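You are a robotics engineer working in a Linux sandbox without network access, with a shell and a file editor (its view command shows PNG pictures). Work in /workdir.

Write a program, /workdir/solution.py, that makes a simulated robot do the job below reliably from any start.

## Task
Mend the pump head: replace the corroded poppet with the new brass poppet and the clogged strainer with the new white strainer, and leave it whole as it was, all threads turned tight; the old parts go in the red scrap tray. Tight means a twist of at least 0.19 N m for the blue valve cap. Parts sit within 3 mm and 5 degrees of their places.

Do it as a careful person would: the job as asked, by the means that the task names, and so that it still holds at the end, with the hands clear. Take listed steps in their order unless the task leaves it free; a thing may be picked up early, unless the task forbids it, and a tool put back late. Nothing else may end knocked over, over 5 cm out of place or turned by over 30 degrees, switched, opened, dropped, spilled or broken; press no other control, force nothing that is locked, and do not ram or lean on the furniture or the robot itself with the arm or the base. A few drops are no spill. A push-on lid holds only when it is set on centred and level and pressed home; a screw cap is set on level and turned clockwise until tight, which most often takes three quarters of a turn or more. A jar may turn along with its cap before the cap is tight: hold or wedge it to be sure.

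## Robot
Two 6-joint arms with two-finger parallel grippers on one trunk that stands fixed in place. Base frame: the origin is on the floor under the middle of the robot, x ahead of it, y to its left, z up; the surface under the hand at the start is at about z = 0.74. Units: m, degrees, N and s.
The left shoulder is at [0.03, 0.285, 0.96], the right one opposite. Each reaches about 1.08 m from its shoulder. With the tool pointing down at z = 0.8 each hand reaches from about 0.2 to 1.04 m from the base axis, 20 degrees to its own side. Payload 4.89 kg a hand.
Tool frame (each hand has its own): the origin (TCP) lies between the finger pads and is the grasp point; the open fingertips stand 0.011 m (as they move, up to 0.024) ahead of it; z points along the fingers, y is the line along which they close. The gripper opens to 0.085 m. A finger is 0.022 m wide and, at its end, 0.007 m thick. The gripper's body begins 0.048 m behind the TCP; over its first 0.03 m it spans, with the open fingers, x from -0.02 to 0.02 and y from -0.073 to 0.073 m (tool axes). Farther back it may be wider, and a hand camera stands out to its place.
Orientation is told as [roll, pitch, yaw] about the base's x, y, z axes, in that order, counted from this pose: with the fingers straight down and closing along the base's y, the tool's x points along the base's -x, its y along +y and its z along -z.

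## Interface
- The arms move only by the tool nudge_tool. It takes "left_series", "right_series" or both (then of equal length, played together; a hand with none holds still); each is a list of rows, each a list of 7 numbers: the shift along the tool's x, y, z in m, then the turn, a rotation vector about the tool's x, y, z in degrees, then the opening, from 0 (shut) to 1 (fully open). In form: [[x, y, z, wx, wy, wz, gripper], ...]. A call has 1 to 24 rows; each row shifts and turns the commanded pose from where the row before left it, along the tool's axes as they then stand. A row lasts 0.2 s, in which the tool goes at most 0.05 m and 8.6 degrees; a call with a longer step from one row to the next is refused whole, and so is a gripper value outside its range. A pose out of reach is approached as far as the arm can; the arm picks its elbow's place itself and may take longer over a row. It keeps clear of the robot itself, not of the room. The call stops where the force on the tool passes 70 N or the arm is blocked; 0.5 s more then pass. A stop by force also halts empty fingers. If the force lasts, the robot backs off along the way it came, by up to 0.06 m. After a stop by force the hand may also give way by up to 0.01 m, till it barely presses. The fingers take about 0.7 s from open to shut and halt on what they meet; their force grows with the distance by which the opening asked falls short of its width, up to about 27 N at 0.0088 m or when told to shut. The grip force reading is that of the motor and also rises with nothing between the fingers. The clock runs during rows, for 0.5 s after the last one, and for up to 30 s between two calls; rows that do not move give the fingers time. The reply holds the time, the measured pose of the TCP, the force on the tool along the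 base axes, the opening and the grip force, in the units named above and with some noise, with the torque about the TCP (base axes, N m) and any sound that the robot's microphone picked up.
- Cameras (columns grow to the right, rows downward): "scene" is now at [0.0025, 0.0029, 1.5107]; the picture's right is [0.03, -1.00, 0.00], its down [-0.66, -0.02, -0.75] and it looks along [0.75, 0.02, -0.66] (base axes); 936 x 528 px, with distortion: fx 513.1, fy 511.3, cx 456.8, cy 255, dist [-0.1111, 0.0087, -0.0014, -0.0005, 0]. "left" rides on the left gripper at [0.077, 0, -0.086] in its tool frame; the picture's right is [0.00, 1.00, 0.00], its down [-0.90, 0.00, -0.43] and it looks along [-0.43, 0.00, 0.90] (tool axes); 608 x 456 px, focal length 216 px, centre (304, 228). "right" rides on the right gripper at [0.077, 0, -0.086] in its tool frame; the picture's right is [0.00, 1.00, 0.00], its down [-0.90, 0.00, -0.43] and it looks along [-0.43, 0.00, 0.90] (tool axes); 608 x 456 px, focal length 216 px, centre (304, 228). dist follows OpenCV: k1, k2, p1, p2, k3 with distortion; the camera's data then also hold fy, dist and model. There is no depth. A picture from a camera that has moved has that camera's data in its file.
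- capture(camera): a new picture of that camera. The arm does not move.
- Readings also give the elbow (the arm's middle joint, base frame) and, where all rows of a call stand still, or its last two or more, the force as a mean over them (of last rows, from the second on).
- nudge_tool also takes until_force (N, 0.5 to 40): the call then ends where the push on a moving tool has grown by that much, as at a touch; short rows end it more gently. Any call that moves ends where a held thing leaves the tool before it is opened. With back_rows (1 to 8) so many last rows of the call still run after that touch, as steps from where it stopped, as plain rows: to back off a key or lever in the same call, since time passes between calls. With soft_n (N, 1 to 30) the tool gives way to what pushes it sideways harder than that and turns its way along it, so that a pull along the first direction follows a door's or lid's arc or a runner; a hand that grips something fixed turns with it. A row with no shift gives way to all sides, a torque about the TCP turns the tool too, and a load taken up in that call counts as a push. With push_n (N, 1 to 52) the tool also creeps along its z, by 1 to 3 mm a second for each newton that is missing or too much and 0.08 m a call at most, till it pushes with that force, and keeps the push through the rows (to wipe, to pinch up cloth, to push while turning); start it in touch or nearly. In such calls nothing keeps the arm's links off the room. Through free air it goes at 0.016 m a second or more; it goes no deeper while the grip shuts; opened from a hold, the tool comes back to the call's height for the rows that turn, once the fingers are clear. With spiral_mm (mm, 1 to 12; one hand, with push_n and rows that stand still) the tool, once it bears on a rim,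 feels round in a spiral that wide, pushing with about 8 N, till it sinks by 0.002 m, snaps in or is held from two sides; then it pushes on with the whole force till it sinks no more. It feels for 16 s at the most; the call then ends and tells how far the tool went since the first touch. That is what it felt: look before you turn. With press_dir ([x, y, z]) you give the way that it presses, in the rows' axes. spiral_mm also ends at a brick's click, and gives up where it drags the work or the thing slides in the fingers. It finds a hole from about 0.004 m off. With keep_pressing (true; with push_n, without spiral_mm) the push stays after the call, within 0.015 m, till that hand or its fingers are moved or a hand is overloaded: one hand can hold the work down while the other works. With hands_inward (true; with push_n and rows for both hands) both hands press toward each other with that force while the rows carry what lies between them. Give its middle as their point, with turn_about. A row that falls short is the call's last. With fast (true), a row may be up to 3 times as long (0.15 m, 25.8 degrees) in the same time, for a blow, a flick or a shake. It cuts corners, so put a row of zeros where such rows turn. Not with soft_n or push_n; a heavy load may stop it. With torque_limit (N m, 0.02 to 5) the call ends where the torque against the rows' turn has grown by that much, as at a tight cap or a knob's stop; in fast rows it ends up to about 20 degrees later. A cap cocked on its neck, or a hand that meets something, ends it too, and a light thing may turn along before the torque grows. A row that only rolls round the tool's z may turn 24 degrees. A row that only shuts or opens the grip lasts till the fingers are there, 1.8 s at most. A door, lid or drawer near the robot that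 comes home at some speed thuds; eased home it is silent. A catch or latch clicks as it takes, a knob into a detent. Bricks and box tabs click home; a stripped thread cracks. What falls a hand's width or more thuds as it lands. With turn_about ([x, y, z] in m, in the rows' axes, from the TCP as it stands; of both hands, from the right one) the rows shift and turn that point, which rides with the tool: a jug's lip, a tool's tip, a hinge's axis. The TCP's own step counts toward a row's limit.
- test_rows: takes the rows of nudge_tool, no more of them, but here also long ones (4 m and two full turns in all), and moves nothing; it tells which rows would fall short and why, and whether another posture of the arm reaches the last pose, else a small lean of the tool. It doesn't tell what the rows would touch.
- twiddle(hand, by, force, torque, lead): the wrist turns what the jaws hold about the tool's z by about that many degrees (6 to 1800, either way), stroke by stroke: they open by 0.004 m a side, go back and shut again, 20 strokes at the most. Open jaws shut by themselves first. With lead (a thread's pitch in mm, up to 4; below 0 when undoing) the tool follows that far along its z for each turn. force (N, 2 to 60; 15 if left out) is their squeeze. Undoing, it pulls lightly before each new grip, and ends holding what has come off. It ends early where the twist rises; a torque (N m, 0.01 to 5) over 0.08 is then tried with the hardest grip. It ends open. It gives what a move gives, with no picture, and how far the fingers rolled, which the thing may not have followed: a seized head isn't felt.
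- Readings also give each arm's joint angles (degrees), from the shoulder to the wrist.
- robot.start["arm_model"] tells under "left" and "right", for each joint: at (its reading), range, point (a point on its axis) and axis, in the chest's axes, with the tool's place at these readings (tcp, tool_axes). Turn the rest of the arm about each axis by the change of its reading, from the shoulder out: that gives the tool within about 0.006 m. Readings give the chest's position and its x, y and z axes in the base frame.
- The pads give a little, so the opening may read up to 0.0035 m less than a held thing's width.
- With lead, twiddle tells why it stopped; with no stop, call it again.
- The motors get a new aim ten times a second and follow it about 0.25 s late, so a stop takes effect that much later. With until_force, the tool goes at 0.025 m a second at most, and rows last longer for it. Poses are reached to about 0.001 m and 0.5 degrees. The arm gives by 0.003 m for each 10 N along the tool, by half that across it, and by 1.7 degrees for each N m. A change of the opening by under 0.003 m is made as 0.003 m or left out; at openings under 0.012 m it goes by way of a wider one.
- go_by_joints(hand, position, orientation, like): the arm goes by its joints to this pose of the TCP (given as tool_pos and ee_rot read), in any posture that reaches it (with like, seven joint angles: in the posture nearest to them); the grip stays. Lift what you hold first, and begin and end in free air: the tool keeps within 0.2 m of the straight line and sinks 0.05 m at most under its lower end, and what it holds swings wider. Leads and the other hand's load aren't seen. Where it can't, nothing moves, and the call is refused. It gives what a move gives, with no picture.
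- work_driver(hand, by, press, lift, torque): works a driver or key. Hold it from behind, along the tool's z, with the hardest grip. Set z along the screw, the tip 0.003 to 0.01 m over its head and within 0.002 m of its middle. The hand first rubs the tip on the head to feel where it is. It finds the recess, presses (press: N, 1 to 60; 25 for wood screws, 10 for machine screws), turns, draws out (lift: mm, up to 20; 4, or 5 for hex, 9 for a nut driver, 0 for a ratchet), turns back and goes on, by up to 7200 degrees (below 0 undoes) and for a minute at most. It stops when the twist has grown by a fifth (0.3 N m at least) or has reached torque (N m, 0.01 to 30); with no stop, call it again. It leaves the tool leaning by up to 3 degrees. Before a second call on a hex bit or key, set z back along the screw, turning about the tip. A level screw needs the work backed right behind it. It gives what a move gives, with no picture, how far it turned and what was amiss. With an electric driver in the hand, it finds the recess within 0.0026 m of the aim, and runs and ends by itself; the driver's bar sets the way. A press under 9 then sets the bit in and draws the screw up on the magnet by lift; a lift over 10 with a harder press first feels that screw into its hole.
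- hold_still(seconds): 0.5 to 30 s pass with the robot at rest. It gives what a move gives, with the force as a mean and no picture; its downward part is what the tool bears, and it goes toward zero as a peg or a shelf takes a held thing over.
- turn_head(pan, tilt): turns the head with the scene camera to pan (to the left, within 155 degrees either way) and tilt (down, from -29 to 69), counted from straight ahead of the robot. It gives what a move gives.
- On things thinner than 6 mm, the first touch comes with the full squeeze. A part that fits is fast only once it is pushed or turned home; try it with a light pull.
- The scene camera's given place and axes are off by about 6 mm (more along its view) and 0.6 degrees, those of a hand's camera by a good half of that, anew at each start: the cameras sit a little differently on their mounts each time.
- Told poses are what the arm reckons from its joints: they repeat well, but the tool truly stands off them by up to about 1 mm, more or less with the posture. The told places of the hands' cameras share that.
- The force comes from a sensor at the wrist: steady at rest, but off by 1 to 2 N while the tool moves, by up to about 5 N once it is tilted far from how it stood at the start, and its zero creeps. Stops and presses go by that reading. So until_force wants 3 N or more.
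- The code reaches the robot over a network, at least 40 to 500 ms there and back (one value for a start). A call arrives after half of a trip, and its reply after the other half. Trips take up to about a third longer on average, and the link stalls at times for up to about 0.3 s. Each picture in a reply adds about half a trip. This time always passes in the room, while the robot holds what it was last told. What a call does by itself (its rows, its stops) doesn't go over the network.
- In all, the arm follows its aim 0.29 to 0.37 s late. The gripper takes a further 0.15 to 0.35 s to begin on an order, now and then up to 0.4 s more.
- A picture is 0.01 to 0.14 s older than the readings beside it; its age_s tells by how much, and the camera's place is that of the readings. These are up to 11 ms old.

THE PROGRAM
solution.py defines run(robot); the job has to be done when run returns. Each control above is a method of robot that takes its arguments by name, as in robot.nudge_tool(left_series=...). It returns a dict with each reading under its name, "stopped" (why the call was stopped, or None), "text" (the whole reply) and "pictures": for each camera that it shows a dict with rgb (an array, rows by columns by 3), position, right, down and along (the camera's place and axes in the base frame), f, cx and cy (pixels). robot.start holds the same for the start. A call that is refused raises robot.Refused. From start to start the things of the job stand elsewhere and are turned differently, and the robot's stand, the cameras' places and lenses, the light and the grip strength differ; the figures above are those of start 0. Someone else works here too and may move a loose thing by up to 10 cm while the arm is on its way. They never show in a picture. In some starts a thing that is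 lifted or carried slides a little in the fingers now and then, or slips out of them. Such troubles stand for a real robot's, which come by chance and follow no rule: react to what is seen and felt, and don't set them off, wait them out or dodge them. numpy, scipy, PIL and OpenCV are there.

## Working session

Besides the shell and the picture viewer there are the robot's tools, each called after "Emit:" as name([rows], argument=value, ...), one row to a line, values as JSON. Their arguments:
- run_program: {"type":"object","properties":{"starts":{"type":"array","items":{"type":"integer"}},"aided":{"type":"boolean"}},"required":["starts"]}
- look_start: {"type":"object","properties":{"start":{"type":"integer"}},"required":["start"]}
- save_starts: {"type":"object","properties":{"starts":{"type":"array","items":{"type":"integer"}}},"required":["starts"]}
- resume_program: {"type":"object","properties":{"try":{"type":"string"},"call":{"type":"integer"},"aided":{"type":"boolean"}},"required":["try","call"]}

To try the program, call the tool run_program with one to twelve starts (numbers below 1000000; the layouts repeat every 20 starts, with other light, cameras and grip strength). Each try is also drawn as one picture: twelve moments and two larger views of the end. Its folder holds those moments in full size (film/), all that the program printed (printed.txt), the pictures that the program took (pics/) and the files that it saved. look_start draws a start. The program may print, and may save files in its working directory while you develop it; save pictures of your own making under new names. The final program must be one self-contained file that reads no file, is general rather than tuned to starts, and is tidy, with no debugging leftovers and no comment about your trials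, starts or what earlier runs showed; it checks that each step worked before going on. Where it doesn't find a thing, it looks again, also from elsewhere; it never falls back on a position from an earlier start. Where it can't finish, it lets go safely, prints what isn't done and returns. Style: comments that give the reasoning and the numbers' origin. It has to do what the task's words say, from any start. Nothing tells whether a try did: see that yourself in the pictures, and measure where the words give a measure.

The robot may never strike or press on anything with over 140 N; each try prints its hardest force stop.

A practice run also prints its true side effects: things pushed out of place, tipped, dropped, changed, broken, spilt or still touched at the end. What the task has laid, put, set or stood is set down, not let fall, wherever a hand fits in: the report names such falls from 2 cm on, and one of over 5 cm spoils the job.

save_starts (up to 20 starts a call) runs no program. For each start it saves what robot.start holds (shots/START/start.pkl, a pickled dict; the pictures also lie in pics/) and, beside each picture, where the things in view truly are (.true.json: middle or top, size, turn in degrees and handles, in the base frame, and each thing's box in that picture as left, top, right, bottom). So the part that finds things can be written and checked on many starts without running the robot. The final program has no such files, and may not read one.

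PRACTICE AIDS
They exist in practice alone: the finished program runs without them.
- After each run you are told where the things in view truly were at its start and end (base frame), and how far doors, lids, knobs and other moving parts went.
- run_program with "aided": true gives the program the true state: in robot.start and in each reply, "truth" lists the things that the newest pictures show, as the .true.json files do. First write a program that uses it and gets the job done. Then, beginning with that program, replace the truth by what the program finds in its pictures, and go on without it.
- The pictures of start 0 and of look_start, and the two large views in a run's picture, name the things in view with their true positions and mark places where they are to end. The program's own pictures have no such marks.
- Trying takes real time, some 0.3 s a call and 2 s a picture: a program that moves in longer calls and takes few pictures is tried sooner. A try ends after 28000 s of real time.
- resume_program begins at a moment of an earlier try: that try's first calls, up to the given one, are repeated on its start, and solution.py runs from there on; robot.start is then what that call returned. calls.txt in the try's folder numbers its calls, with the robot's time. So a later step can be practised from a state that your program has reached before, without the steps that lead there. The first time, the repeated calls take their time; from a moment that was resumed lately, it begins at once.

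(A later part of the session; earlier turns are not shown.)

```bash
cd /workdir; sed -n 780,1120p dev/sol.py
```

```text
        for arm, (yaw, lean) in itertools.product(self.arms, angles):
            rot = tool_axes(yaw, lean)
            pos = self.grip_point(part, rot)
            gap = room(arm.balls(pos, rot, part.gap), blocks)
            if gap < 0.003 or min(arm.spare(pos, rot), arm.spare(pos + UP * (HOVER + 0.01), rot)) < 0.003:
                continue
            # A cost of 100 is one more set-down on the way.
            stands_at = self.upright_lean(axis @ rot)
            cost = 0.1 * abs(yaw) + abs(lean) + 1500 * max(0, 0.02 - gap)
            cost += 200 if stands_at is None else 100 if arm is not wanted or abs(stands_at) > 1 else 0
            options.append((cost, arm, rot))
        if not options:
            raise Stuck(f'no hand can get at the {part.name}')
        return min(options, key=lambda option: option[0])[1:]

    def take_from_bench(self, part, wanted):
        """The arm that now holds the part; None if the part was not where it was thought to be."""
        arm, rot = self.best_grasp(part, wanted)
        self.travel(arm, self.grip_point(part, rot) + UP * HOVER, rot, part.gap)
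        noted = part.pose
        if not self.spot(part, arm.look(), noted):
            part.place = None
            return None
        if apart(part.pose, noted) > 0.012 or part.ends(part.pose)[1] @ part.ends(noted)[1] < 0.97:
            return None     # too far from the place, or over 14 degrees from the way, that was planned for
        pos = self.grip_point(part, rot)
        arm.go([(pos + UP * (HOVER - 0.015), rot)])
        arm.settle(pos + UP * (HOVER - 0.015))
        taken = arm.go([(pos, rot)], 0.008, until_force=6) and self.close_on(part, arm, *part.ends(part.pose))
        arm.rise(pos[2] + HOVER - arm.pos[2])
        return arm if taken else None

    def close_on(self, part, arm, foot, axis):
        """Grip the part at full force, which takes 9 mm more than its width.  False if it's missed."""
        arm.grip(part.width - 0.009 if part.width > 0.02 else 0)
        if abs(arm.read('opening') - part.width) > 0.003:
            arm.grip(part.gap)
            return False
        pos, rot = arm.measured()[0], arm.rot
        # The pads have centred it between them.
        arm.load, arm.load_foot = part, (foot - pos) @ rot * [1, 0, 1]
        arm.load_axis = unit(axis @ rot * [1, 0, 1])
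        part.place = 'hand'
        return True

    def over_pump(self, height, gap, yaw=0.0):
        """Bring the open fingers down round the pump's axis, the TCP to this height."""
        arm = self.main
        above = np.array([*self.well[:2], self.stack_top() + 0.038])
        self.travel(arm, above, tool_axes(yaw), gap)
        arm.settle(above)
        return arm.rise(height - above[2], 0.008, until_force=6)

    def take_from_pump(self, part):
        """The arm that now holds the part; None if the part is not in its seat."""
        arm, foot = self.main, self.well + UP * part.seat
        if not (self.over_pump(foot[2] + part.hold, part.gap) and self.close_on(part, arm, foot, UP)):
            arm.rise(0.04)
            part.place, part.pose = None, np.array([*self.well[:2], BENCH, 0, 0])
            return None
        if not self.lift_out():
            raise Stuck(f'the {part.name} does not come out of the pump')
        return arm

    def lift_out(self):
        """Draw the held part clear of the pump, without forcing it."""
        arm = self.main
        foot = arm.pos + arm.rot @ arm.load_foot
        return arm.rise(self.stack_top() + MARGIN + 0.01 - foot[2], 0.005, until_force=12)

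    # ------------------------------------------------------------ putting down

    def best_landing(self, arm, points, angles, cost):
        """The (pos, rot) that puts the load on one of the points most cheaply; None if none can.

        cost takes the point and the room round the load, and may give None to rule it out.
        """
        blocks, options = self.blocks(), []
        for yaw, lean in angles:
            rot = tool_axes(yaw, lean)
            hanging = arm.load_points(np.zeros(3), rot)[:, :3]
            under = np.array([*hanging[:, :2].mean(0), hanging[:, 2].min()])
            for point in points:
                pos = point - under
                if min(arm.spare(pos, rot), arm.spare(pos + UP * HOVER, rot)) < 0.005:
                    continue
                price = cost(point, room(arm.load_points(pos, rot), blocks))
                gap = -1 if price is None else room(arm.balls(pos, rot, arm.load.gap), blocks)
                if gap > 0.004:
                    options.append((price + 0.0005 * abs(yaw) + 5 * max(0, 0.015 - gap), pos, rot))
        return min(options, key=lambda option: option[0])[1:] if options else None

    def bench_landing(self, arm, next_arm, toward):
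        """A free place near the pump, where next_arm can take the load upright from above."""
        lean = self.upright_lean(arm.load_axis)
        if lean is None:    # it stays lying, with its top toward the robot, as the next grasp needs it
            angles = [(0 if arm.load_axis[0] > 0 else 179, yaw_lean(arm.rot)[1])]
        else:
            angles = [(yaw, lean) for yaw in ((0,) if lean > -30 else (-60, -30, 30, 60))]

        def cost(point, free):
            if free < 0.04 or next_arm.spare(point + UP * 0.12, tool_axes()) < 0.01:
                return None
            return apart(point, toward) - 2 * min(free, 0.07) + 0.5 * max(0, self.well[0] - 0.1 - point[0])

        # No nearer than 0.08 m to the bench's front edge.
        points = grid(self.well[0] + np.arange(-0.17, 0.05, 0.02), self.well[1] + np.arange(-0.4, 0.41, 0.02), [BENCH])
        landing = self.best_landing(arm, points, angles, cost)
        if landing is None:
            raise Stuck(f'there is no room to put the {arm.load.name} down')
        return landing

    def tray_landing(self, arm):
        """The roomiest place on the tray's floor, 4 mm above the bench."""
        points = Fixture.placed(grid([-0.015, 0, 0.015], np.arange(-0.045, 0.046, 0.015), [TRAY_FLOOR]), self.tray.pose[None])[0]
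        ends = Fixture.placed(grid([0], [-0.035, 0.035], [0]), self.tray.pose[None])[0]
        angles = [(self.tray.pose[3] + turn, yaw_lean(arm.rot)[1]) for turn in (0, -90, 90)]
        return self.best_landing(arm, points, angles, lambda point, free:
                                 None if free < 0.008 else apart(ends, point).min() - min(free, 0.02))

    def set_down(self, arm, choose):
        """Put the load down where choose says, once a look from above shows nothing has changed."""
        part = arm.load
        for _ in range(3):
            landing = choose()
            if landing is None:
                return False
            pos, rot = landing
            self.travel(arm, pos + UP * HOVER, rot)
            view, moved = arm.look(), False
            for thing in [self.tray] + [other for other in self.parts if other.place == 'bench']:
                noted = thing.pose
                if apart(noted, pos) < 0.2 and view.shows(noted[None, :3] + UP * 0.04, self.blocks(thing))[0]:
                    moved |= self.spot(thing, view, noted) and apart(thing.pose, noted) > 0.01
            if not moved:
                break
        arm.go([(pos + UP * SLIDE, rot)], 0.01, until_force=TOUCH)
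        if arm.feel_down(pos[2] - 0.012) is None:
            raise Stuck(f'nothing bears the {part.name} where the bench should be')
        foot = arm.pos + arm.rot @ arm.load_foot
        self.release(arm)
        part.place, part.pose = None, np.array([*foot[:2], BENCH, 0, 0])
        self.spot(part, arm.look(), foot)
        return True

    @staticmethod
    def release(arm):
        """Open, and draw the fingers back along themselves until they are above any part."""
        gap, arm.load = arm.load.gap, None
        arm.grip(gap)
        back = -0.03 * arm.rot[:, 2] if abs(yaw_lean(arm.rot)[1]) > 30 else 0
        arm.go([(arm.pos + back, arm.rot), (arm.pos + back + UP * 0.05, arm.rot)], 0.02)

    def insert(self, aside):
        """Lower the held part into its seat.  False, with the part lifted out, if it won't go home.

        It is not let go before it is home: on the rim of the seat, 6 mm higher, it would topple.
        """
        arm, rot = self.main, tool_axes()
        part = arm.load
        home = self.well + UP * part.seat - rot @ arm.load_foot
        above = home + [aside, 0, self.stack_top() + MARGIN + 0.012 - self.well[2] - part.seat]
        self.travel(arm, above, rot)
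        arm.settle(above)
        height = arm.feel_down(home[2] - 0.008)
        if height is not None and 0.0015 < height - home[2] < 0.012:
            arm.send(np.zeros((3, 6)), spiral_mm=4, push_n=8)
            height = arm.pos[2]
        if height is None or height - home[2] > 0.003:
            if not self.lift_out():
                raise Stuck(f'the {part.name} is jammed in the pump')
            return False
        self.release(arm)
        part.place = 'pump'
        return True

    # ------------------------------------------------------------ steps

    def carry(self, part, goal):
        """Bring a part to the 'bench', the 'tray' or the 'pump', by way of the bench if need be.

        Setting it down and taking it anew serves to pass it to the other arm, to stand it up, and
        to get it square in the fingers again after it has slid.
        """
        misses = itertools.cycle((0, 0.002, -0.002))    # the camera is least sure of its x
        for _ in range(14):
            if part.place is None:
                self.search(part)
            if part.place == goal and (goal != 'pump' or self.seated(part)):
                return
            if part.place is None:
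                continue
            toward = self.tray.pose if goal == 'tray' else self.well
            last = self.main
            if goal == 'tray':
                last = max(self.arms, key=lambda arm: arm.spare(toward[:3], tool_axes()))
            try:
                arm = self.take_from_pump(part) if part.place == 'pump' else self.take_from_bench(part, last)
                if arm is None:
                    continue
                upright = arm.load_axis[2] < -0.999
                if goal == 'pump' and arm is last and upright and self.insert(next(misses)):
                    continue
                if goal == 'tray' and self.set_down(arm, lambda: self.tray_landing(arm)):
                    continue
                self.set_down(arm, lambda: self.bench_landing(arm, last, toward))
            except Slipped:
                self.note_slip(part)
        raise Stuck(f'the {part.name} could not be brought to the {goal}')

    def note_slip(self, part):
        print(f'The {part.name} slipped out of the fingers.')
        arm = next(arm for arm in self.arms if arm.load)
        arm.load = None
        part.place, part.pose, part.fell = None, np.array([*arm.pos[:2], BENCH, 0, 0]), True
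        self.robot.hold_still(seconds=3)        # till it has stopped rolling
        arm.rise(0.03)

    def seated(self, part):
        """Feel whether the part's top is where it belongs, to 1.5 mm: half of what is allowed."""
        top = self.well[2] + part.seat + part.height
        height = self.feel_top(top)
        return height is not None and abs(height - tip_reach(0) - top) < 0.0015

    def stroke(self, start, end, **options):
        """Grip the cap at one yaw, turn it to another and open again.  False if it was stopped."""
        arm = self.main
        arm.roll_to(start)
        arm.settle(self.well + UP * (WELL - 0.01))
        arm.grip(0)
        if abs(arm.read('opening') - self.cap.width) > 0.004:
            raise Stuck('the cap is not between the fingers')
        whole = arm.roll_to(end, PITCH, 12, **options)
        arm.grip(self.cap.gap)
        return whole

    def unscrew(self):
        """Turn the cap back until it stands loose on the neck, three pitches above tight."""
        for strokes in (4, 2, 2):       # four strokes are a little over three turns
            if not self.over_pump(self.well[2] + WELL - 0.01, self.cap.gap):
                break
            for _ in range(strokes):
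                self.stroke(*STROKE, torque_limit=1.5)
            self.main.rise(0.04)
            if self.seated(self.cap):
                return
        raise Stuck('the cap does not unscrew')

    def screw(self):
        """Run the loose cap down and tighten it.  False if it doesn't end tight and as low as it was."""
        arm = self.main
        if not self.over_pump(self.well[2] + WELL - 0.01, self.cap.gap):
            return False
        # It runs with under 0.1 N m.  The thread may take up to a turn to catch.
        tight = False
        if not all(self.stroke(*STROKE[::-1], torque_limit=0.12) for _ in range(6)):
            # The twist then grows by some 0.02 N m a degree: go on in small steps, from a new grip.
            arm.roll_to(30)
            arm.settle(self.well + UP * (WELL - 0.01))
            zero = arm.read('torque')[2]
            arm.grip(0)
            twists = []
            for yaw in np.arange(28.5, -45, -1.5):
                arm.roll_to(yaw)
                twists.append(arm.read('torque')[2] - zero)
                tight = min(twists[-2:]) > TIGHT - 0.04 and twists[-1] > TIGHT
                if tight or twists[-1] > 2 * TIGHT:
                    break
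            arm.grip(self.cap.gap)
        arm.rise(0.04)
        height = self.feel_top(self.well[2] + WELL)
        return tight and height is not None and abs(height - self.cap_touch) < 0.0012

    def close_pump(self):
        for _ in range(3):
            self.carry(self.cap, 'pump')
            if self.screw():
                return
            self.unscrew()
            self.carry(self.cap, 'bench')
        raise Stuck('the cap does not screw down tight')

    def survey(self):
        self.find_cameras()
        self.find_pump()
        # Nothing is taken apart before all that is needed has been seen from close by.
        for thing in (self.tray, self.new_poppet, self.new_strainer):
            self.search(thing)

    def open_pump(self):
        self.unscrew()
        self.carry(self.cap, 'bench')

    def check_scrap(self):
        self.search(self.tray)
        for part in (self.old_strainer, self.old_poppet):
            self.search(part)
            self.carry(part, 'tray')

    def steps(self):
        return [('find the pump and the parts', self.survey),
                ('take off the cap', self.open_pump),
                ('scrap the clogged strainer', lambda: self.carry(self.old_strainer, 'tray')),
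                ('take out the spring', lambda: self.carry(self.spring, 'bench')),
                ('scrap the corroded poppet', lambda: self.carry(self.old_poppet, 'tray')),
                ('fit the brass poppet', lambda: self.carry(self.new_poppet, 'pump')),
                ('refit the spring', lambda: self.carry(self.spring, 'pump')),
                ('fit the white strainer', lambda: self.carry(self.new_strainer, 'pump')),
                ('screw the cap tight', self.close_pump),
                ('see that the old parts are in the tray', self.check_scrap)]

    def withdraw(self):
        """Leave the hands empty and clear; what one still holds is lowered until it is borne."""
        for arm in self.arms:
            if arm.load:
                arm.feel_down(BENCH + 0.02)
                self.release(arm)
            elif arm.pos[2] < 0.95:
                arm.grip(max(arm.gap, arm.read('opening') + 0.01))
                arm.rise(0.04)
        for arm in self.arms:
            self.park(arm)


def run(robot):
    job = Job(robot)
    steps = job.steps()
    try:
        while steps:
            steps[0][1]()
            print(f'Done: {steps.pop(0)[0]}.')
    except (Stuck, robot.Refused) as trouble:
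        print(f'Stopped: {trouble}.  Not done: {"; ".join(name for name, _ in steps)}.')
    try:
        job.withdraw()
    except (Stuck, Slipped, robot.Refused) as trouble:
        print(f'The hands could not be drawn back: {trouble}.')
```

```bash
cd /workdir/dev; for f in tail.py b1.py inj.py ed.py lg.sh pk.py off.py mk.sh slides.py; do echo "=== $f"; cat $f; done
```

```text
=== tail.py


# ================= development logging (not part of the program) =================
import pickle as _pk, sys as _sys, time as _time, traceback as _tb
np.set_printoptions(precision=4, suppress=True, linewidth=250)
_LOG = []; _TXT = None; _ST = dict(n=0, truth={}, job=None)
def _say(*a):
    print(*a, file=_TXT, flush=True)
def _where():
    f = _sys._getframe(2); names = []
    while f:
        n = f.f_code.co_name
        if not n.startswith(('_', '<')) and n not in ('send', 'play', 'run', 'call', 'main'): names.append(n)
        f = f.f_back
    return '<'.join(names[:5])
class _Proxy:
    def __init__(s, robot): s._r = robot; s.start = robot.start; s.Refused = robot.Refused
    def __getattr__(s, name):
        fn = getattr(s._r, name)
        def call(**kw):
            w = _where()
            r = fn(**kw); _ST['n'] += 1
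            for t in r.get('truth') or []:
                if 'centre' in t: _ST['truth'][t['name']] = t
            if name == 'capture':
                wt = _ST.get('watch')
                for t in (r.get('truth') or []) if wt else []:
                    if t['name'] == _NAMES.get(wt[0], wt[0]) and 'centre' in t:
                        _say('FELL', wt[0], 'from', np.round(wt[1], 3), 'to', np.round(np.array(t['centre']) - _ST['job'].well * [1, 1, 0] - [0, 0, BENCH], 3), 'tilt', t['tilt']); _ST['watch'] = None
                cam = kw['camera']; p = dict(r['pictures'][cam]); p['rgb'] = cv2.imencode('.png', p['rgb'][:, :, ::-1])[1].tobytes()
                arm = [a for a in _ST['job'].arms if a.name == cam]
                pose = arm[0].measured() if arm else None
                _LOG.append(dict(kind='shot', n=_ST['n'], cam=cam, tag=w, pic=p, truth=r.get('truth'), pose=pose, opening=arm[0].read('opening') if arm else None, mount=arm[0].camera if arm else None))
                _say(f"{_ST['n']} {r.get('t', 0):.1f} SHOT#{sum(e['kind']=='shot' for e in _LOG)-1} {cam} [{w}]")
            else:
                h = 'left' if 'left_series' in kw else 'right'
                ex = [l[:130] for l in r['text'].split('\n') if not l.startswith(('left_', 'right_', 'chest', 'head', 't:')) and 'joints allow' not in l]
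                opt = {k: v for k, v in kw.items() if not k.endswith('series')}
                rows = len(kw.get(h + '_series', []))
                _LOG.append(dict(kind='move', n=_ST['n'], hand=h, kw=kw, tag=w, reply={k: v for k, v in r.items() if k not in ('pictures', 'truth')}))
                _say(f"{_ST['n']} {r['t']:.1f} {h[0] if rows else name} x{rows} {r[h+'_tool_pos']} {r[h+'_ee_rot']} F{r[h+'_contact_force']} Tz {r[h+'_torque'][2]} op {r[h+'_opening']} {opt or ''} [{w}] {ex or ''}")
            return r
        return call
_NAMES = {'valve cap': 'blue valve cap', 'spring': 'valve spring'}
_find = Thing.find
def _logged_find(self, view, *a, **k):
    t0 = _time.process_time(); out = _find(self, view, *a, **k)
    t = _ST['truth'].get(_NAMES.get(self.name, self.name)); err = ''
    if t and out[1] is not None and isinstance(self, Part):
        foot, axis = self.ends(out[1]); err = f"err {np.round(((foot + axis * self.height / 2)[:2] - t['centre'][:2]) * 1000, 1)} tilt {t['tilt']}"
    _say(f"     find {self.name} {out[0]:.2f} {out[1]} {err} cpu {_time.process_time()-t0:.1f}")
    return out
Thing.find = _logged_find
_init = Job.__init__
def _logged_init(self, robot): _init(self, robot); _ST['job'] = self
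Job.__init__ = _logged_init
_run = run
def run(robot):
    global _TXT, print
    _TXT = open('log.txt', 'w'); real = print
    def print(*a, **k):
        if k.get('file'): return real(*a, **k)
        real(*a, file=_TXT, flush=True)
        if not str(a[0]).startswith('Done') and not ('slipped' in str(a[0]) and '_I' in globals()): real(*a)
    try:
        (_experiment if '_experiment' in globals() else _run)(_Proxy(robot))
    except Exception:
        print(_tb.format_exc()[-700:])
    finally:
        _pk.dump(_LOG, open('log.pkl', 'wb'))
        print('calls', _ST['n'], 'cpu', round(_time.process_time()))
=== b1.py
_BUDGET={'white strainer':2,'spring':2,'clogged strainer':1,'corroded poppet':1,'brass poppet':1}
def _experiment(robot):
    job=Job(robot); job.survey()
    def tryit(part,goal):
        try: job.carry(part,goal)
        except Stuck as s:
            print('STUCK',s)
            for arm in job.arms:
                if arm.load: arm.feel_down(BENCH+0.02); job.release(arm)
    job.open_pump()
    tryit(job.old_strainer,'tray'); tryit(job.spring,'bench'); tryit(job.old_poppet,'tray'); tryit(job.new_poppet,'pump'); tryit(job.spring,'pump'); tryit(job.new_strainer,'pump')
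=== inj.py

# ---- test harness: drop the load at random moments
BUDGET = dict(globals().get('_BUDGET', {}))
_send = Arm.send; _close = Job.close_on; _I = dict(rng=None, left=None, used={})
def _inj_close(self, part, arm, *a, **k):
    ok = _close(self, part, arm, *a, **k)
    if _I['rng'] is None:
        _I['rng'] = np.random.default_rng(int(self.robot.start['pictures']['scene']['rgb'].sum()) + globals().get('_SEED', 0))
    _I['left'] = None
    if ok and _I['used'].get(part.name, 0) < BUDGET.get(part.name, 0) and _I['rng'].random() < globals().get('_P', 0.8):
        _I['left'] = _I['rng'].uniform(0.02, 0.32)
    return ok
def _inj_send(self, rows, **options):
    if self.load and _I['left'] is not None and 'push_n' not in options:
        d = np.cumsum([np.linalg.norm(r[:3]) + 0.002 * np.linalg.norm(r[3:]) for r in rows])
        if d[-1] > _I['left'] and options.get('until_force', 9) > 4:
            k = int(np.argmax(d > _I['left'])); _I['left'] = None
            _I['used'][self.load.name] = _I['used'].get(self.load.name, 0) + 1
            wide = min(1, (self.read('opening') + 0.014) / FULL)
            series = [[*map(float, row), self.gap / FULL if i < k - 1 else wide] for i, row in enumerate(rows[:k + 2])]
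            _say('INJECT', self.load.name, 'row', k)
            self.robot.nudge_tool(**{f'{self.name}_series': series})
            self.robot.nudge_tool(**{f'{self.name}_series': [[0, 0, 0, 0, 0, 0, wide]] * 2})
            self.pos, self.rot = self.measured()
            self.reply = self.robot.nudge_tool(**{f'{self.name}_series': [[0, 0, 0, 0, 0, 0, self.gap / FULL]]})
            self.pos, self.rot = self.measured()
            raise Slipped
        _I['left'] -= d[-1]
    return _send(self, rows, **options)
Job.close_on = _inj_close; Arm.send = _inj_send
_slip = Job.note_slip
def _inj_slip(self, part, *a, **k):
    arm = next(arm for arm in self.arms if arm.load); at = arm.pos - self.well
    _slip(self, part, *a, **k)
    _ST['watch'] = (part.name, at)
Job.note_slip = _inj_slip
=== ed.py
class Ed:
    def __init__(s,f='/workdir/dev/sol.py'): s.f=f; s.s=open(f).read()
    def rep(s,a,b):
        assert s.s.count(a)==1,(s.s.count(a),a)
        s.s=s.s.replace(a,b)
    def all(s,a,b):
        assert s.s.count(a)>=1,a
        s.s=s.s.replace(a,b)
    def between(s,a,b,new):
        assert s.s.count(a)==1,(s.s.count(a),a)
        i=s.s.index(a); j=s.s.index(b,i); s.s=s.s[:i]+new+s.s[j:]
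    def save(s): open(s.f,'w').write(s.s)
=== lg.sh
#!/bin/sh
# compact log view: lg.sh run from to
sed -n "${2:-1},${3:-9999}p" /workdir/runs/$1/log.txt | sed -e 's/\["stopped in row \([0-9]*\) ([a-z]* hand): the force on the tool changed.*/TOUCH r\1/' -e "s/{'until_force': \([0-9.]*\)}/uf\1/" -e 's/\[go<cross<travel</[T</' -e 's/\[picture<look</[/' | cut -c1-${W:-200}
=== pk.py
# pk.py out cols run:i,i,i run:i ...
import sys; from data import *
ims=[];lab=[]
for a in sys.argv[3:]:
    r,ii=a.split(':'); S=shots('/workdir/runs/'+r)
    for i in ii.split(','):
        im=rgb(S[int(i)]); 
        if im.shape[1]>608: im=cv2.resize(im,(608,343),interpolation=cv2.INTER_AREA)
        ims.append(im); lab.append(f'{r} #{i}')
sheet(ims,int(sys.argv[2]),sys.argv[1],lab)
=== off.py
# offline helpers around the real solution
from data import *
import sol,os,time
from sol import *
class Fake:
    start=pickle.load(open('/workdir/shots/0/start.pkl','rb'))
def job(pump=None):
    j=Job(Fake)
    if pump is not None: j.well=np.array([pump[0],pump[1],0.852])
    return j
J=job()
PART={'blue valve cap':'cap','white strainer':'new_strainer','clogged strainer':'old_strainer','valve spring':'spring','brass poppet':'new_poppet','corroded poppet':'old_poppet'}
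def pic(e): return dict(e['pic'],rgb=rgb(e))
_M=pickle.load(open('mounts2.pkl','rb')) if os.path.exists('mounts2.pkl') else {}
def mount(S,cam):
    k=(S[0]['run'],cam)
    if k not in _M:
        V=[e for e in S if e['cam']==cam and e['opening']>0.084][:7]
        _M[k]=np.median([camera_place(pic(e))[1] for e in V],0); pickle.dump(_M,open('mounts2.pkl','wb'))
    return _M[k]
def view(S,e):
    if e['cam']=='scene': return View(pic(e))
    p,R=e['pose']; return View(pic(e),p+R@mount(S,e['cam']),CAMERA_AXES@R.T)
def foot(t): return np.array([*t['centre'][:2],t['foot_top_z'][0]])
np.set_printoptions(precision=2,suppress=True,linewidth=200)
def view2(e):
    if e['cam']=='scene': return View(pic(e))
    p,R=e['pose']; return View(pic(e),p+R@e['mount'],CAMERA_AXES@R.T)
=== mk.sh
#!/bin/sh
cd /workdir/dev; cat sol.py tail.py $1 > ../solution.py; python -m py_compile ../solution.py && echo ok
=== slides.py
import sys,re
for f in sys.argv[1:]:
    ref=None
    for l in open(f+'/printed.txt'):
        m=re.match(r"SHOT (\w+) (\w+) (.*) vis (\w+) \((\[.*?\]), 'tilt', (\d+), 'yaw', (\S+)\) rel \[(.*)\]",l)
        if l.startswith(('LOST','MOVED','MISSED','FAILED')): print(f,l.strip()[:100])
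        if l.startswith('TOUCH') and abs(float(l.split()[-1]))>0.0012: print(f,l.strip())
        if not m: continue
        rel=[float(x) for x in m[8].split()]
        if m[2]=='gripped': ref=rel
        if m[2] in('lifted','over','over_pump','down','lost') and ref:
            if max(abs(a-b) for a,b in zip(rel,ref))>1.5 or int(m[6])>1 or m[4]=='False': print(f,l.strip(),'ref',ref)
        if m[2] in ('left','left_pump') and int(m[6])>1: print(f,l.strip())
```

```bash
cd /workdir/runs; grep -n "left the tool" */log.txt | sed -e 's/\[go<cross<travel</[T</' | cut -c1-260
```

```text
015_start11/log.txt:163:137 314.5 l x8 [0.7344, 0.1372, 0.8399] [0.3, -0.3, -0.3] F[0.0, 0.4, 0.7] Tz -0.01 op 0.0  [T<set_down<carry] ['stopped in row 6 (left hand): the held thing left the tool; the commanded pose is now the measured one']
015_start11/log.txt:204:167 386.9 r x17 [0.701, -0.2192, 0.8304] [2.5, 74.1, -58.0] F[-4.5, -0.8, 0.1] Tz -0.67 op 0.0  [T<set_down<carry] ['stopped in row 17 (right hand): the held thing left the tool; the commanded pose is now the measured one']
015_start18/log.txt:212:178 385.8 r x11 [0.8019, 0.0495, 0.8781] [0.1, -0.2, 0.2] F[0.2, -0.6, -0.1] Tz 0.0 op 0.0  [T<insert<carry] ['stopped in row 5 (right hand): the held thing left the tool; the commanded pose is now the measured one']
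015_start4/log.txt:246:212 442.4 r x6 [0.6889, -0.0512, 0.836] [0.3, 0.1, 0.0] F[0.0, -0.2, -0.2] Tz 0.0 op 0.0485  [go<rise<take_from_bench<carry<close_pump] ['stopped in row 6 (right hand): the held thing left the tool; the commanded pose is now the measured
015_start4/log.txt:368:307 619.4 r x11 [0.7526, -0.0518, 0.9133] [0.0, 0.1, -0.1] F[0.4, -0.1, 0.6] Tz 0.03 op 0.0485  [T<insert<carry] ['stopped in row 4 (right hand): the held thing left the tool; the commanded pose is now the measured one']
015_start4/log.txt:427:353 701.0 r x6 [0.6897, -0.051, 0.8299] [0.1, 0.0, 0.0] F[0.0, -0.7, -0.3] Tz 0.03 op 0.0485  [go<rise<take_from_bench<carry<close_pump] ['stopped in row 5 (right hand): the held thing left the tool; the commanded pose is now the measure
016_start21/log.txt:295:213 538.0 l x6 [0.8194, 0.3381, 0.8274] [0.4, -26.3, -3.1] F[-1.0, -1.2, -1.0] Tz 0.06 op 0.0  [go<rise<take_from_bench<carry<tryit] ['stopped in row 6 (left hand): the held thing left the tool; the commanded pose is now the measured on
016_start21/log.txt:404:296 699.9 l x6 [0.8695, 0.2802, 0.8401] [0.1, 0.2, 0.4] F[1.5, -0.1, -0.6] Tz -0.01 op 0.0  [go<rise<take_from_bench<carry<tryit] ['stopped in row 6 (left hand): the held thing left the tool; the commanded pose is now the measured one']
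016_start22/log.txt:270:210 505.0 l x14 [0.7874, 0.2479, 0.8812] [0.0, 0.0, -0.3] F[-0.1, -0.6, 0.5] Tz -0.01 op 0.0  [T<insert<carry] ['stopped in row 6 (left hand): the held thing left the tool; the commanded pose is now the measured one']
016_start25/log.txt:178:145 373.6 l x6 [0.858, 0.2289, 0.8396] [0.1, -0.3, 0.2] F[-0.2, -0.8, 0.0] Tz -0.01 op 0.0  [go<rise<take_from_bench<carry<tryit] ['stopped in row 6 (left hand): the held thing left the tool; the commanded pose is now the measured one']
016_start25/log.txt:215:169 432.9 l x24 [0.8483, 0.2084, 0.8271] [-0.4, -12.0, -123.9] F[0.0, -1.4, 1.8] Tz -0.02 op 0.0  [T<set_down<carry] ['stopped in row 4 (left hand): the held thing left the tool; the commanded pose is now the measured one']
016_start25/log.txt:296:227 603.9 l x24 [0.7602, 0.2199, 0.827] [-0.3, 11.2, -63.9] F[-1.4, -0.4, -0.5] Tz -0.04 op 0.0  [T<set_down<carry] ['stopped in row 14 (left hand): the held thing left the tool; the commanded pose is now the measured one']
```

```bash
cd /workdir/runs; for r in 015_start4 015_start11 015_start18; do echo == $r; grep -n -B3 -A9 "left the tool" $r/log.txt | sed -e 's/\[go<cross<travel</[T</' | cut -c1-170 | grep -v "hold_still" | head -44; done
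```

```text
== 015_start4
243-209 436.1 r x2 [0.6897, -0.0511, 0.8211] [0.3, 0.1, 0.0] F[0.3, -0.1, 0.2] Tz 0.02 op 0.0815  [go<settle<take_from_bench<carry<close_pump] 
244-210 438.8 r x7 [0.69, -0.0507, 0.7766] [0.3, 0.1, 0.0] F[0.0, -0.3, 0.7] Tz 0.02 op 0.0815 {'until_force': 6} [go<take_from_bench<carry<close_pump] 
245-211 440.3 r x1 [0.6898, -0.0509, 0.7755] [0.3, 0.1, 0.0] F[0.3, -0.3, 0.4] Tz 0.02 op 0.0568  [grip<close_on<take_from_bench<carry<close_pump] 
246:212 442.4 r x6 [0.6889, -0.0512, 0.836] [0.3, 0.1, 0.0] F[0.0, -0.2, -0.2] Tz 0.0 op 0.0485  [go<rise<take_from_bench<carry<close_pump] ['stopped in row 6 (right hand
247-The valve cap slipped out of the fingers.
249-214 447.5 r x4 [0.6886, -0.0513, 0.8665] [0.3, 0.1, 0.0] F[-0.3, 0.1, -0.3] Tz 0.0 op 0.0485  [go<rise<note_slip<carry<close_pump] 
250-215 449.0 r x4 [0.6893, -0.0515, 0.9409] [-0.2, 0.2, 0.0] F[0.0, -0.4, 0.0] Tz 0.01 op 0.0851  [T<view_over<search] 
251-216 0.0 SHOT#32 right [picture<look<view_over<search<carry]
252-     find valve cap 0.51 [0.6844 0.0129 0.74   0.     0.    ] err [-1.6 -0.1] tilt 90 cpu 0.1
253-     find valve cap 0.82 [  0.6865   0.018    0.74   -90.9533  90.    ] err [0.5 5. ] tilt 90 cpu 0.3
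254-217 453.4 r x15 [0.6865, 0.0134, 0.8333] [-0.3, -26.0, 89.0] F[0.2, -0.4, 0.7] Tz 0.09 op 0.0812  [T<take_from_bench<carry] 
255-218 0.0 SHOT#33 right [picture<look<take_from_bench<carry<close_pump]
--
365-304 614.8 r x7 [0.6879, -0.0515, 0.7762] [-0.1, 0.1, -0.1] F[-0.6, -0.2, 1.2] Tz 0.03 op 0.0825 {'until_force': 6} [go<take_from_bench<carry<close_pump] 
366-305 616.2 r x1 [0.6878, -0.0525, 0.7762] [-0.1, 0.1, -0.2] F[-0.4, -0.2, 1.2] Tz 0.03 op 0.0568  [grip<close_on<take_from_bench<carry<close_pump] 
367-306 618.1 r x6 [0.6873, -0.0519, 0.8362] [-0.1, 0.1, -0.1] F[0.2, -0.3, -0.4] Tz 0.04 op 0.0568  [go<rise<take_from_bench<carry<close_pump] 
368:307 619.4 r x11 [0.7526, -0.0518, 0.9133] [0.0, 0.1, -0.1] F[0.4, -0.1, 0.6] Tz 0.03 op 0.0485  [T<insert<carry] ['stopped in row 4 (right hand): the held thing left 
369-The valve cap slipped out of the fingers.
371-309 624.5 r x4 [0.7527, -0.0524, 0.9432] [-0.1, 0.1, -0.1] F[0.2, 0.1, 0.1] Tz 0.03 op 0.0485  [go<rise<note_slip<carry<close_pump] 
372-310 626.4 r x6 [0.7528, -0.0522, 0.9393] [-0.2, 0.2, -29.9] F[0.1, -0.3, 0.8] Tz 0.02 op 0.0851  [T<view_over<search] 
373-311 0.0 SHOT#50 right [picture<look<view_over<search<carry]
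374-     find valve cap 0.91 [ 0.7431 -0.007   0.74    0.      0.    ] err [3.1 0. ] tilt 180 cpu 0.2
375-     find valve cap 0.64 [  0.7473  -0.0062   0.74   -91.4592  90.    ] err [7.3 0.8] tilt 180 cpu 0.5
376-312 629.4 r x6 [0.7433, -0.0069, 0.8355] [0.0, 0.1, 0.0] F[0.1, -0.1, 0.3] Tz 0.01 op 0.0825  [T<take_from_bench<carry] 
377-313 0.0 SHOT#51 right [picture<look<take_from_bench<carry<close_pump]
--
424-350 695.3 r x2 [0.6898, -0.051, 0.8205] [0.1, 0.1, 0.0] F[-0.4, -0.5, 1.1] Tz 0.02 op 0.0825  [go<settle<take_from_bench<carry<close_pump] 
425-351 698.0 r x7 [0.6899, -0.0508, 0.7756] [0.0, 0.1, 0.0] F[0.1, -0.3, 0.8] Tz 0.05 op 0.0825 {'until_force': 6} [go<take_from_bench<carry<close_pump] 
426-352 699.5 r x1 [0.69, -0.0508, 0.7757] [0.1, 0.0, 0.0] F[0.1, -0.4, 0.9] Tz 0.04 op 0.0571  [grip<close_on<take_from_bench<carry<close_pump] 
427:353 701.0 r x6 [0.6897, -0.051, 0.8299] [0.1, 0.0, 0.0] F[0.0, -0.7, -0.3] Tz 0.03 op 0.0485  [go<rise<take_from_bench<carry<close_pump] ['stopped in row 5 (right han
428-The valve cap slipped out of the fingers.
430-355 706.1 r x4 [0.6895, -0.0511, 0.8602] [0.1, 0.0, 0.0] F[0.7, -0.2, -0.5] Tz 0.04 op 0.0485  [go<rise<note_slip<carry<close_pump] 
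431-356 707.8 r x5 [0.6894, -0.0511, 0.9399] [0.1, 0.0, 0.0] F[0.1, -0.2, -0.1] Tz 0.02 op 0.0851  [T<view_over<search] 
432-357 0.0 SHOT#58 right [picture<look<view_over<search<carry]
433-     find valve cap 0.60 [ 0.6984 -0.0484  0.74    0.      0.    ] err [2.4 0.6] tilt 180 cpu 0.2
434-     find valve cap 0.50 [   0.6936   -0.0484    0.74   -172.8445   90.    ] err [-2.4  0.6] tilt 180 cpu 0.5
435-358 710.8 r x6 [0.6984, -0.0481, 0.836] [0.0, 0.0, 0.0] F[0.4, -0.5, 0.9] Tz 0.04 op 0.0825  [T<take_from_bench<carry] 
436-359 0.0 SHOT#59 right [picture<look<take_from_bench<carry<close_pump]
== 015_start11
160-134 308.5 l x7 [0.7971, 0.2313, 0.7798] [0.2, -0.2, -0.3] F[0.6, 0.2, 0.8] Tz 0.0 op 0.036 {'until_force': 6} [go<take_from_bench<carry] 
161-135 310.2 l x1 [0.7971, 0.2313, 0.7798] [0.2, -0.2, -0.3] F[0.6, 0.2, 0.8] Tz 0.0 op 0.0116  [grip<close_on<take_from_bench<carry] 
162-136 312.4 l x6 [0.7969, 0.2313, 0.8397] [0.2, -0.2, -0.3] F[0.3, 0.4, -0.6] Tz -0.02 op 0.0116  [go<rise<take_from_bench<carry] 
163:137 314.5 l x8 [0.7344, 0.1372, 0.8399] [0.3, -0.3, -0.3] F[0.0, 0.4, 0.7] Tz -0.01 op 0.0  [T<set_down<carry] ['stopped in row 6 (left hand): the held thing left the
164-The brass poppet slipped out of the fingers.
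166-139 320.0 l x4 [0.7341, 0.137, 0.8694] [0.2, -0.2, -0.3] F[-0.1, -0.3, 0.1] Tz -0.02 op 0.0  [go<rise<note_slip<carry] 
167-140 321.7 l x4 [0.734, 0.137, 0.9402] [0.1, -0.1, 0.0] F[0.1, 0.6, 0.1] Tz -0.02 op 0.0848  [T<view_over<search] 
168-141 0.0 SHOT#25 left [picture<look<view_over<search<carry]
169-     find brass poppet 0.23 [0.7835 0.1629 0.74   0.     0.    ] err [-4.5  7.9] tilt 101 cpu 0.3
170-     find brass poppet 0.54 [  0.7908   0.1539   0.74   -45.72   100.    ] err [ 2.8 -1.1] tilt 101 cpu 0.8
171-142 325.9 l x8 [0.7947, 0.1498, 0.825] [0.1, 0.2, -45.8] F[0.3, 0.1, 1.1] Tz 0.0 op 0.036  [T<take_from_bench<carry] 
172-143 0.0 SHOT#26 left [picture<look<take_from_bench<carry]
--
201-164 378.1 r x7 [0.6873, 0.1265, 0.767] [0.2, -26.3, -18.7] F[-0.1, -0.6, -0.7] Tz 0.05 op 0.0355 {'until_force': 6} [go<take_from_bench<carry] 
202-165 379.9 r x1 [0.6873, 0.1266, 0.7671] [0.2, -26.3, -18.7] F[-0.1, -0.5, -0.6] Tz 0.06 op 0.0121  [grip<close_on<take_from_bench<carry] 
203-166 382.0 r x6 [0.6871, 0.1265, 0.8265] [0.2, -26.2, -18.7] F[0.4, 0.1, -1.8] Tz 0.0 op 0.0121  [go<rise<take_from_bench<carry] 
204:167 386.9 r x17 [0.701, -0.2192, 0.8304] [2.5, 74.1, -58.0] F[-4.5, -0.8, 0.1] Tz -0.67 op 0.0  [T<set_down<carry] ['stopped in row 17 (right hand): the held thing le
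205-The brass poppet slipped out of the fingers.
207-169 392.4 r x4 [0.7008, -0.2188, 0.861] [2.3, 74.1, -58.1] F[-4.0, -0.7, -0.6] Tz -0.62 op 0.0  [go<rise<note_slip<carry] 
208-170 397.0 r x18 [0.7008, -0.2187, 0.9407] [0.0, -0.1, 30.1] F[0.1, 0.2, -0.3] Tz -0.02 op 0.0852  [T<view_over<search] 
209-171 0.0 SHOT#30 right [picture<look<view_over<search<carry]
210-     find brass poppet 0.27 [ 0.6898 -0.1724  0.74    0.      0.    ] err [ 2.8 -9.4] tilt 101 cpu 0.2
211-     find brass poppet 0.66 [  0.6871  -0.161    0.74    96.7667 100.    ] err [0.1 2. ] tilt 101 cpu 0.7
212-172 402.9 r x18 [0.685, -0.1452, 0.8278] [0.2, -26.1, -83.1] F[0.3, 0.0, -0.3] Tz 0.02 op 0.0364  [T<take_from_bench<carry] 
213-173 0.0 SHOT#31 right [picture<look<take_from_bench<carry]
== 015_start18
209-175 380.5 r x7 [0.7699, 0.131, 0.7797] [0.0, -0.2, 0.2] F[-0.2, -0.3, 0.2] Tz 0.02 op 0.036 {'until_force': 6} [go<take_from_bench<carry] 
210-176 382.1 r x1 [0.7699, 0.131, 0.7798] [0.0, -0.2, 0.2] F[-0.3, -0.9, 0.0] Tz 0.02 op 0.0119  [grip<close_on<take_from_bench<carry] 
211-177 384.1 r x6 [0.7703, 0.1313, 0.8398] [0.0, -0.2, 0.2] F[0.0, -0.1, -1.1] Tz -0.02 op 0.0119  [go<rise<take_from_bench<carry] 
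212:178 385.8 r x11 [0.8019, 0.0495, 0.8781] [0.1, -0.2, 0.2] F[0.2, -0.6, -0.1] Tz 0.0 op 0.0  [T<insert<carry] ['stopped in row 5 (right hand): the held thing left the 
213-The brass poppet slipped out of the fingers.
215-180 391.0 r x4 [0.802, 0.0498, 0.9082] [0.0, -0.2, 0.2] F[-0.3, -0.4, -0.5] Tz -0.03 op 0.0  [go<rise<note_slip<carry] 
216-181 396.7 r x24 [0.5001, -0.4196, 1.0001] [0.1, -0.2, 0.2] F[0.0, 0.0, -0.9] Tz -0.01 op 0.0  [go<cross<park<travel<view_over] 
217-182 401.8 l x21 [0.8, 0.0484, 0.939] [0.0, 0.0, 29.8] F[-0.5, -0.1, -0.1] Tz 0.01 op 0.0847  [T<view_over<search] 
218-183 0.0 SHOT#32 left [picture<look<view_over<search<carry]
219-     find brass poppet 0.76 [0.7826 0.0999 0.74   0.     0.    ] err [ 0.6 -0.1] tilt 0 cpu 0.2
220-     find brass poppet 0.35 [  0.7827   0.0993   0.74    63.8141 100.    ] err [ 0.7 -0.7] tilt 0 cpu 0.5
221-184 407.9 l x21 [0.4996, 0.4192, 0.9982] [-0.1, -0.2, 0.0] F[-0.3, -0.5, 0.0] Tz 0.01 op 0.0847  [go<cross<park<travel<take_from_bench] 
```

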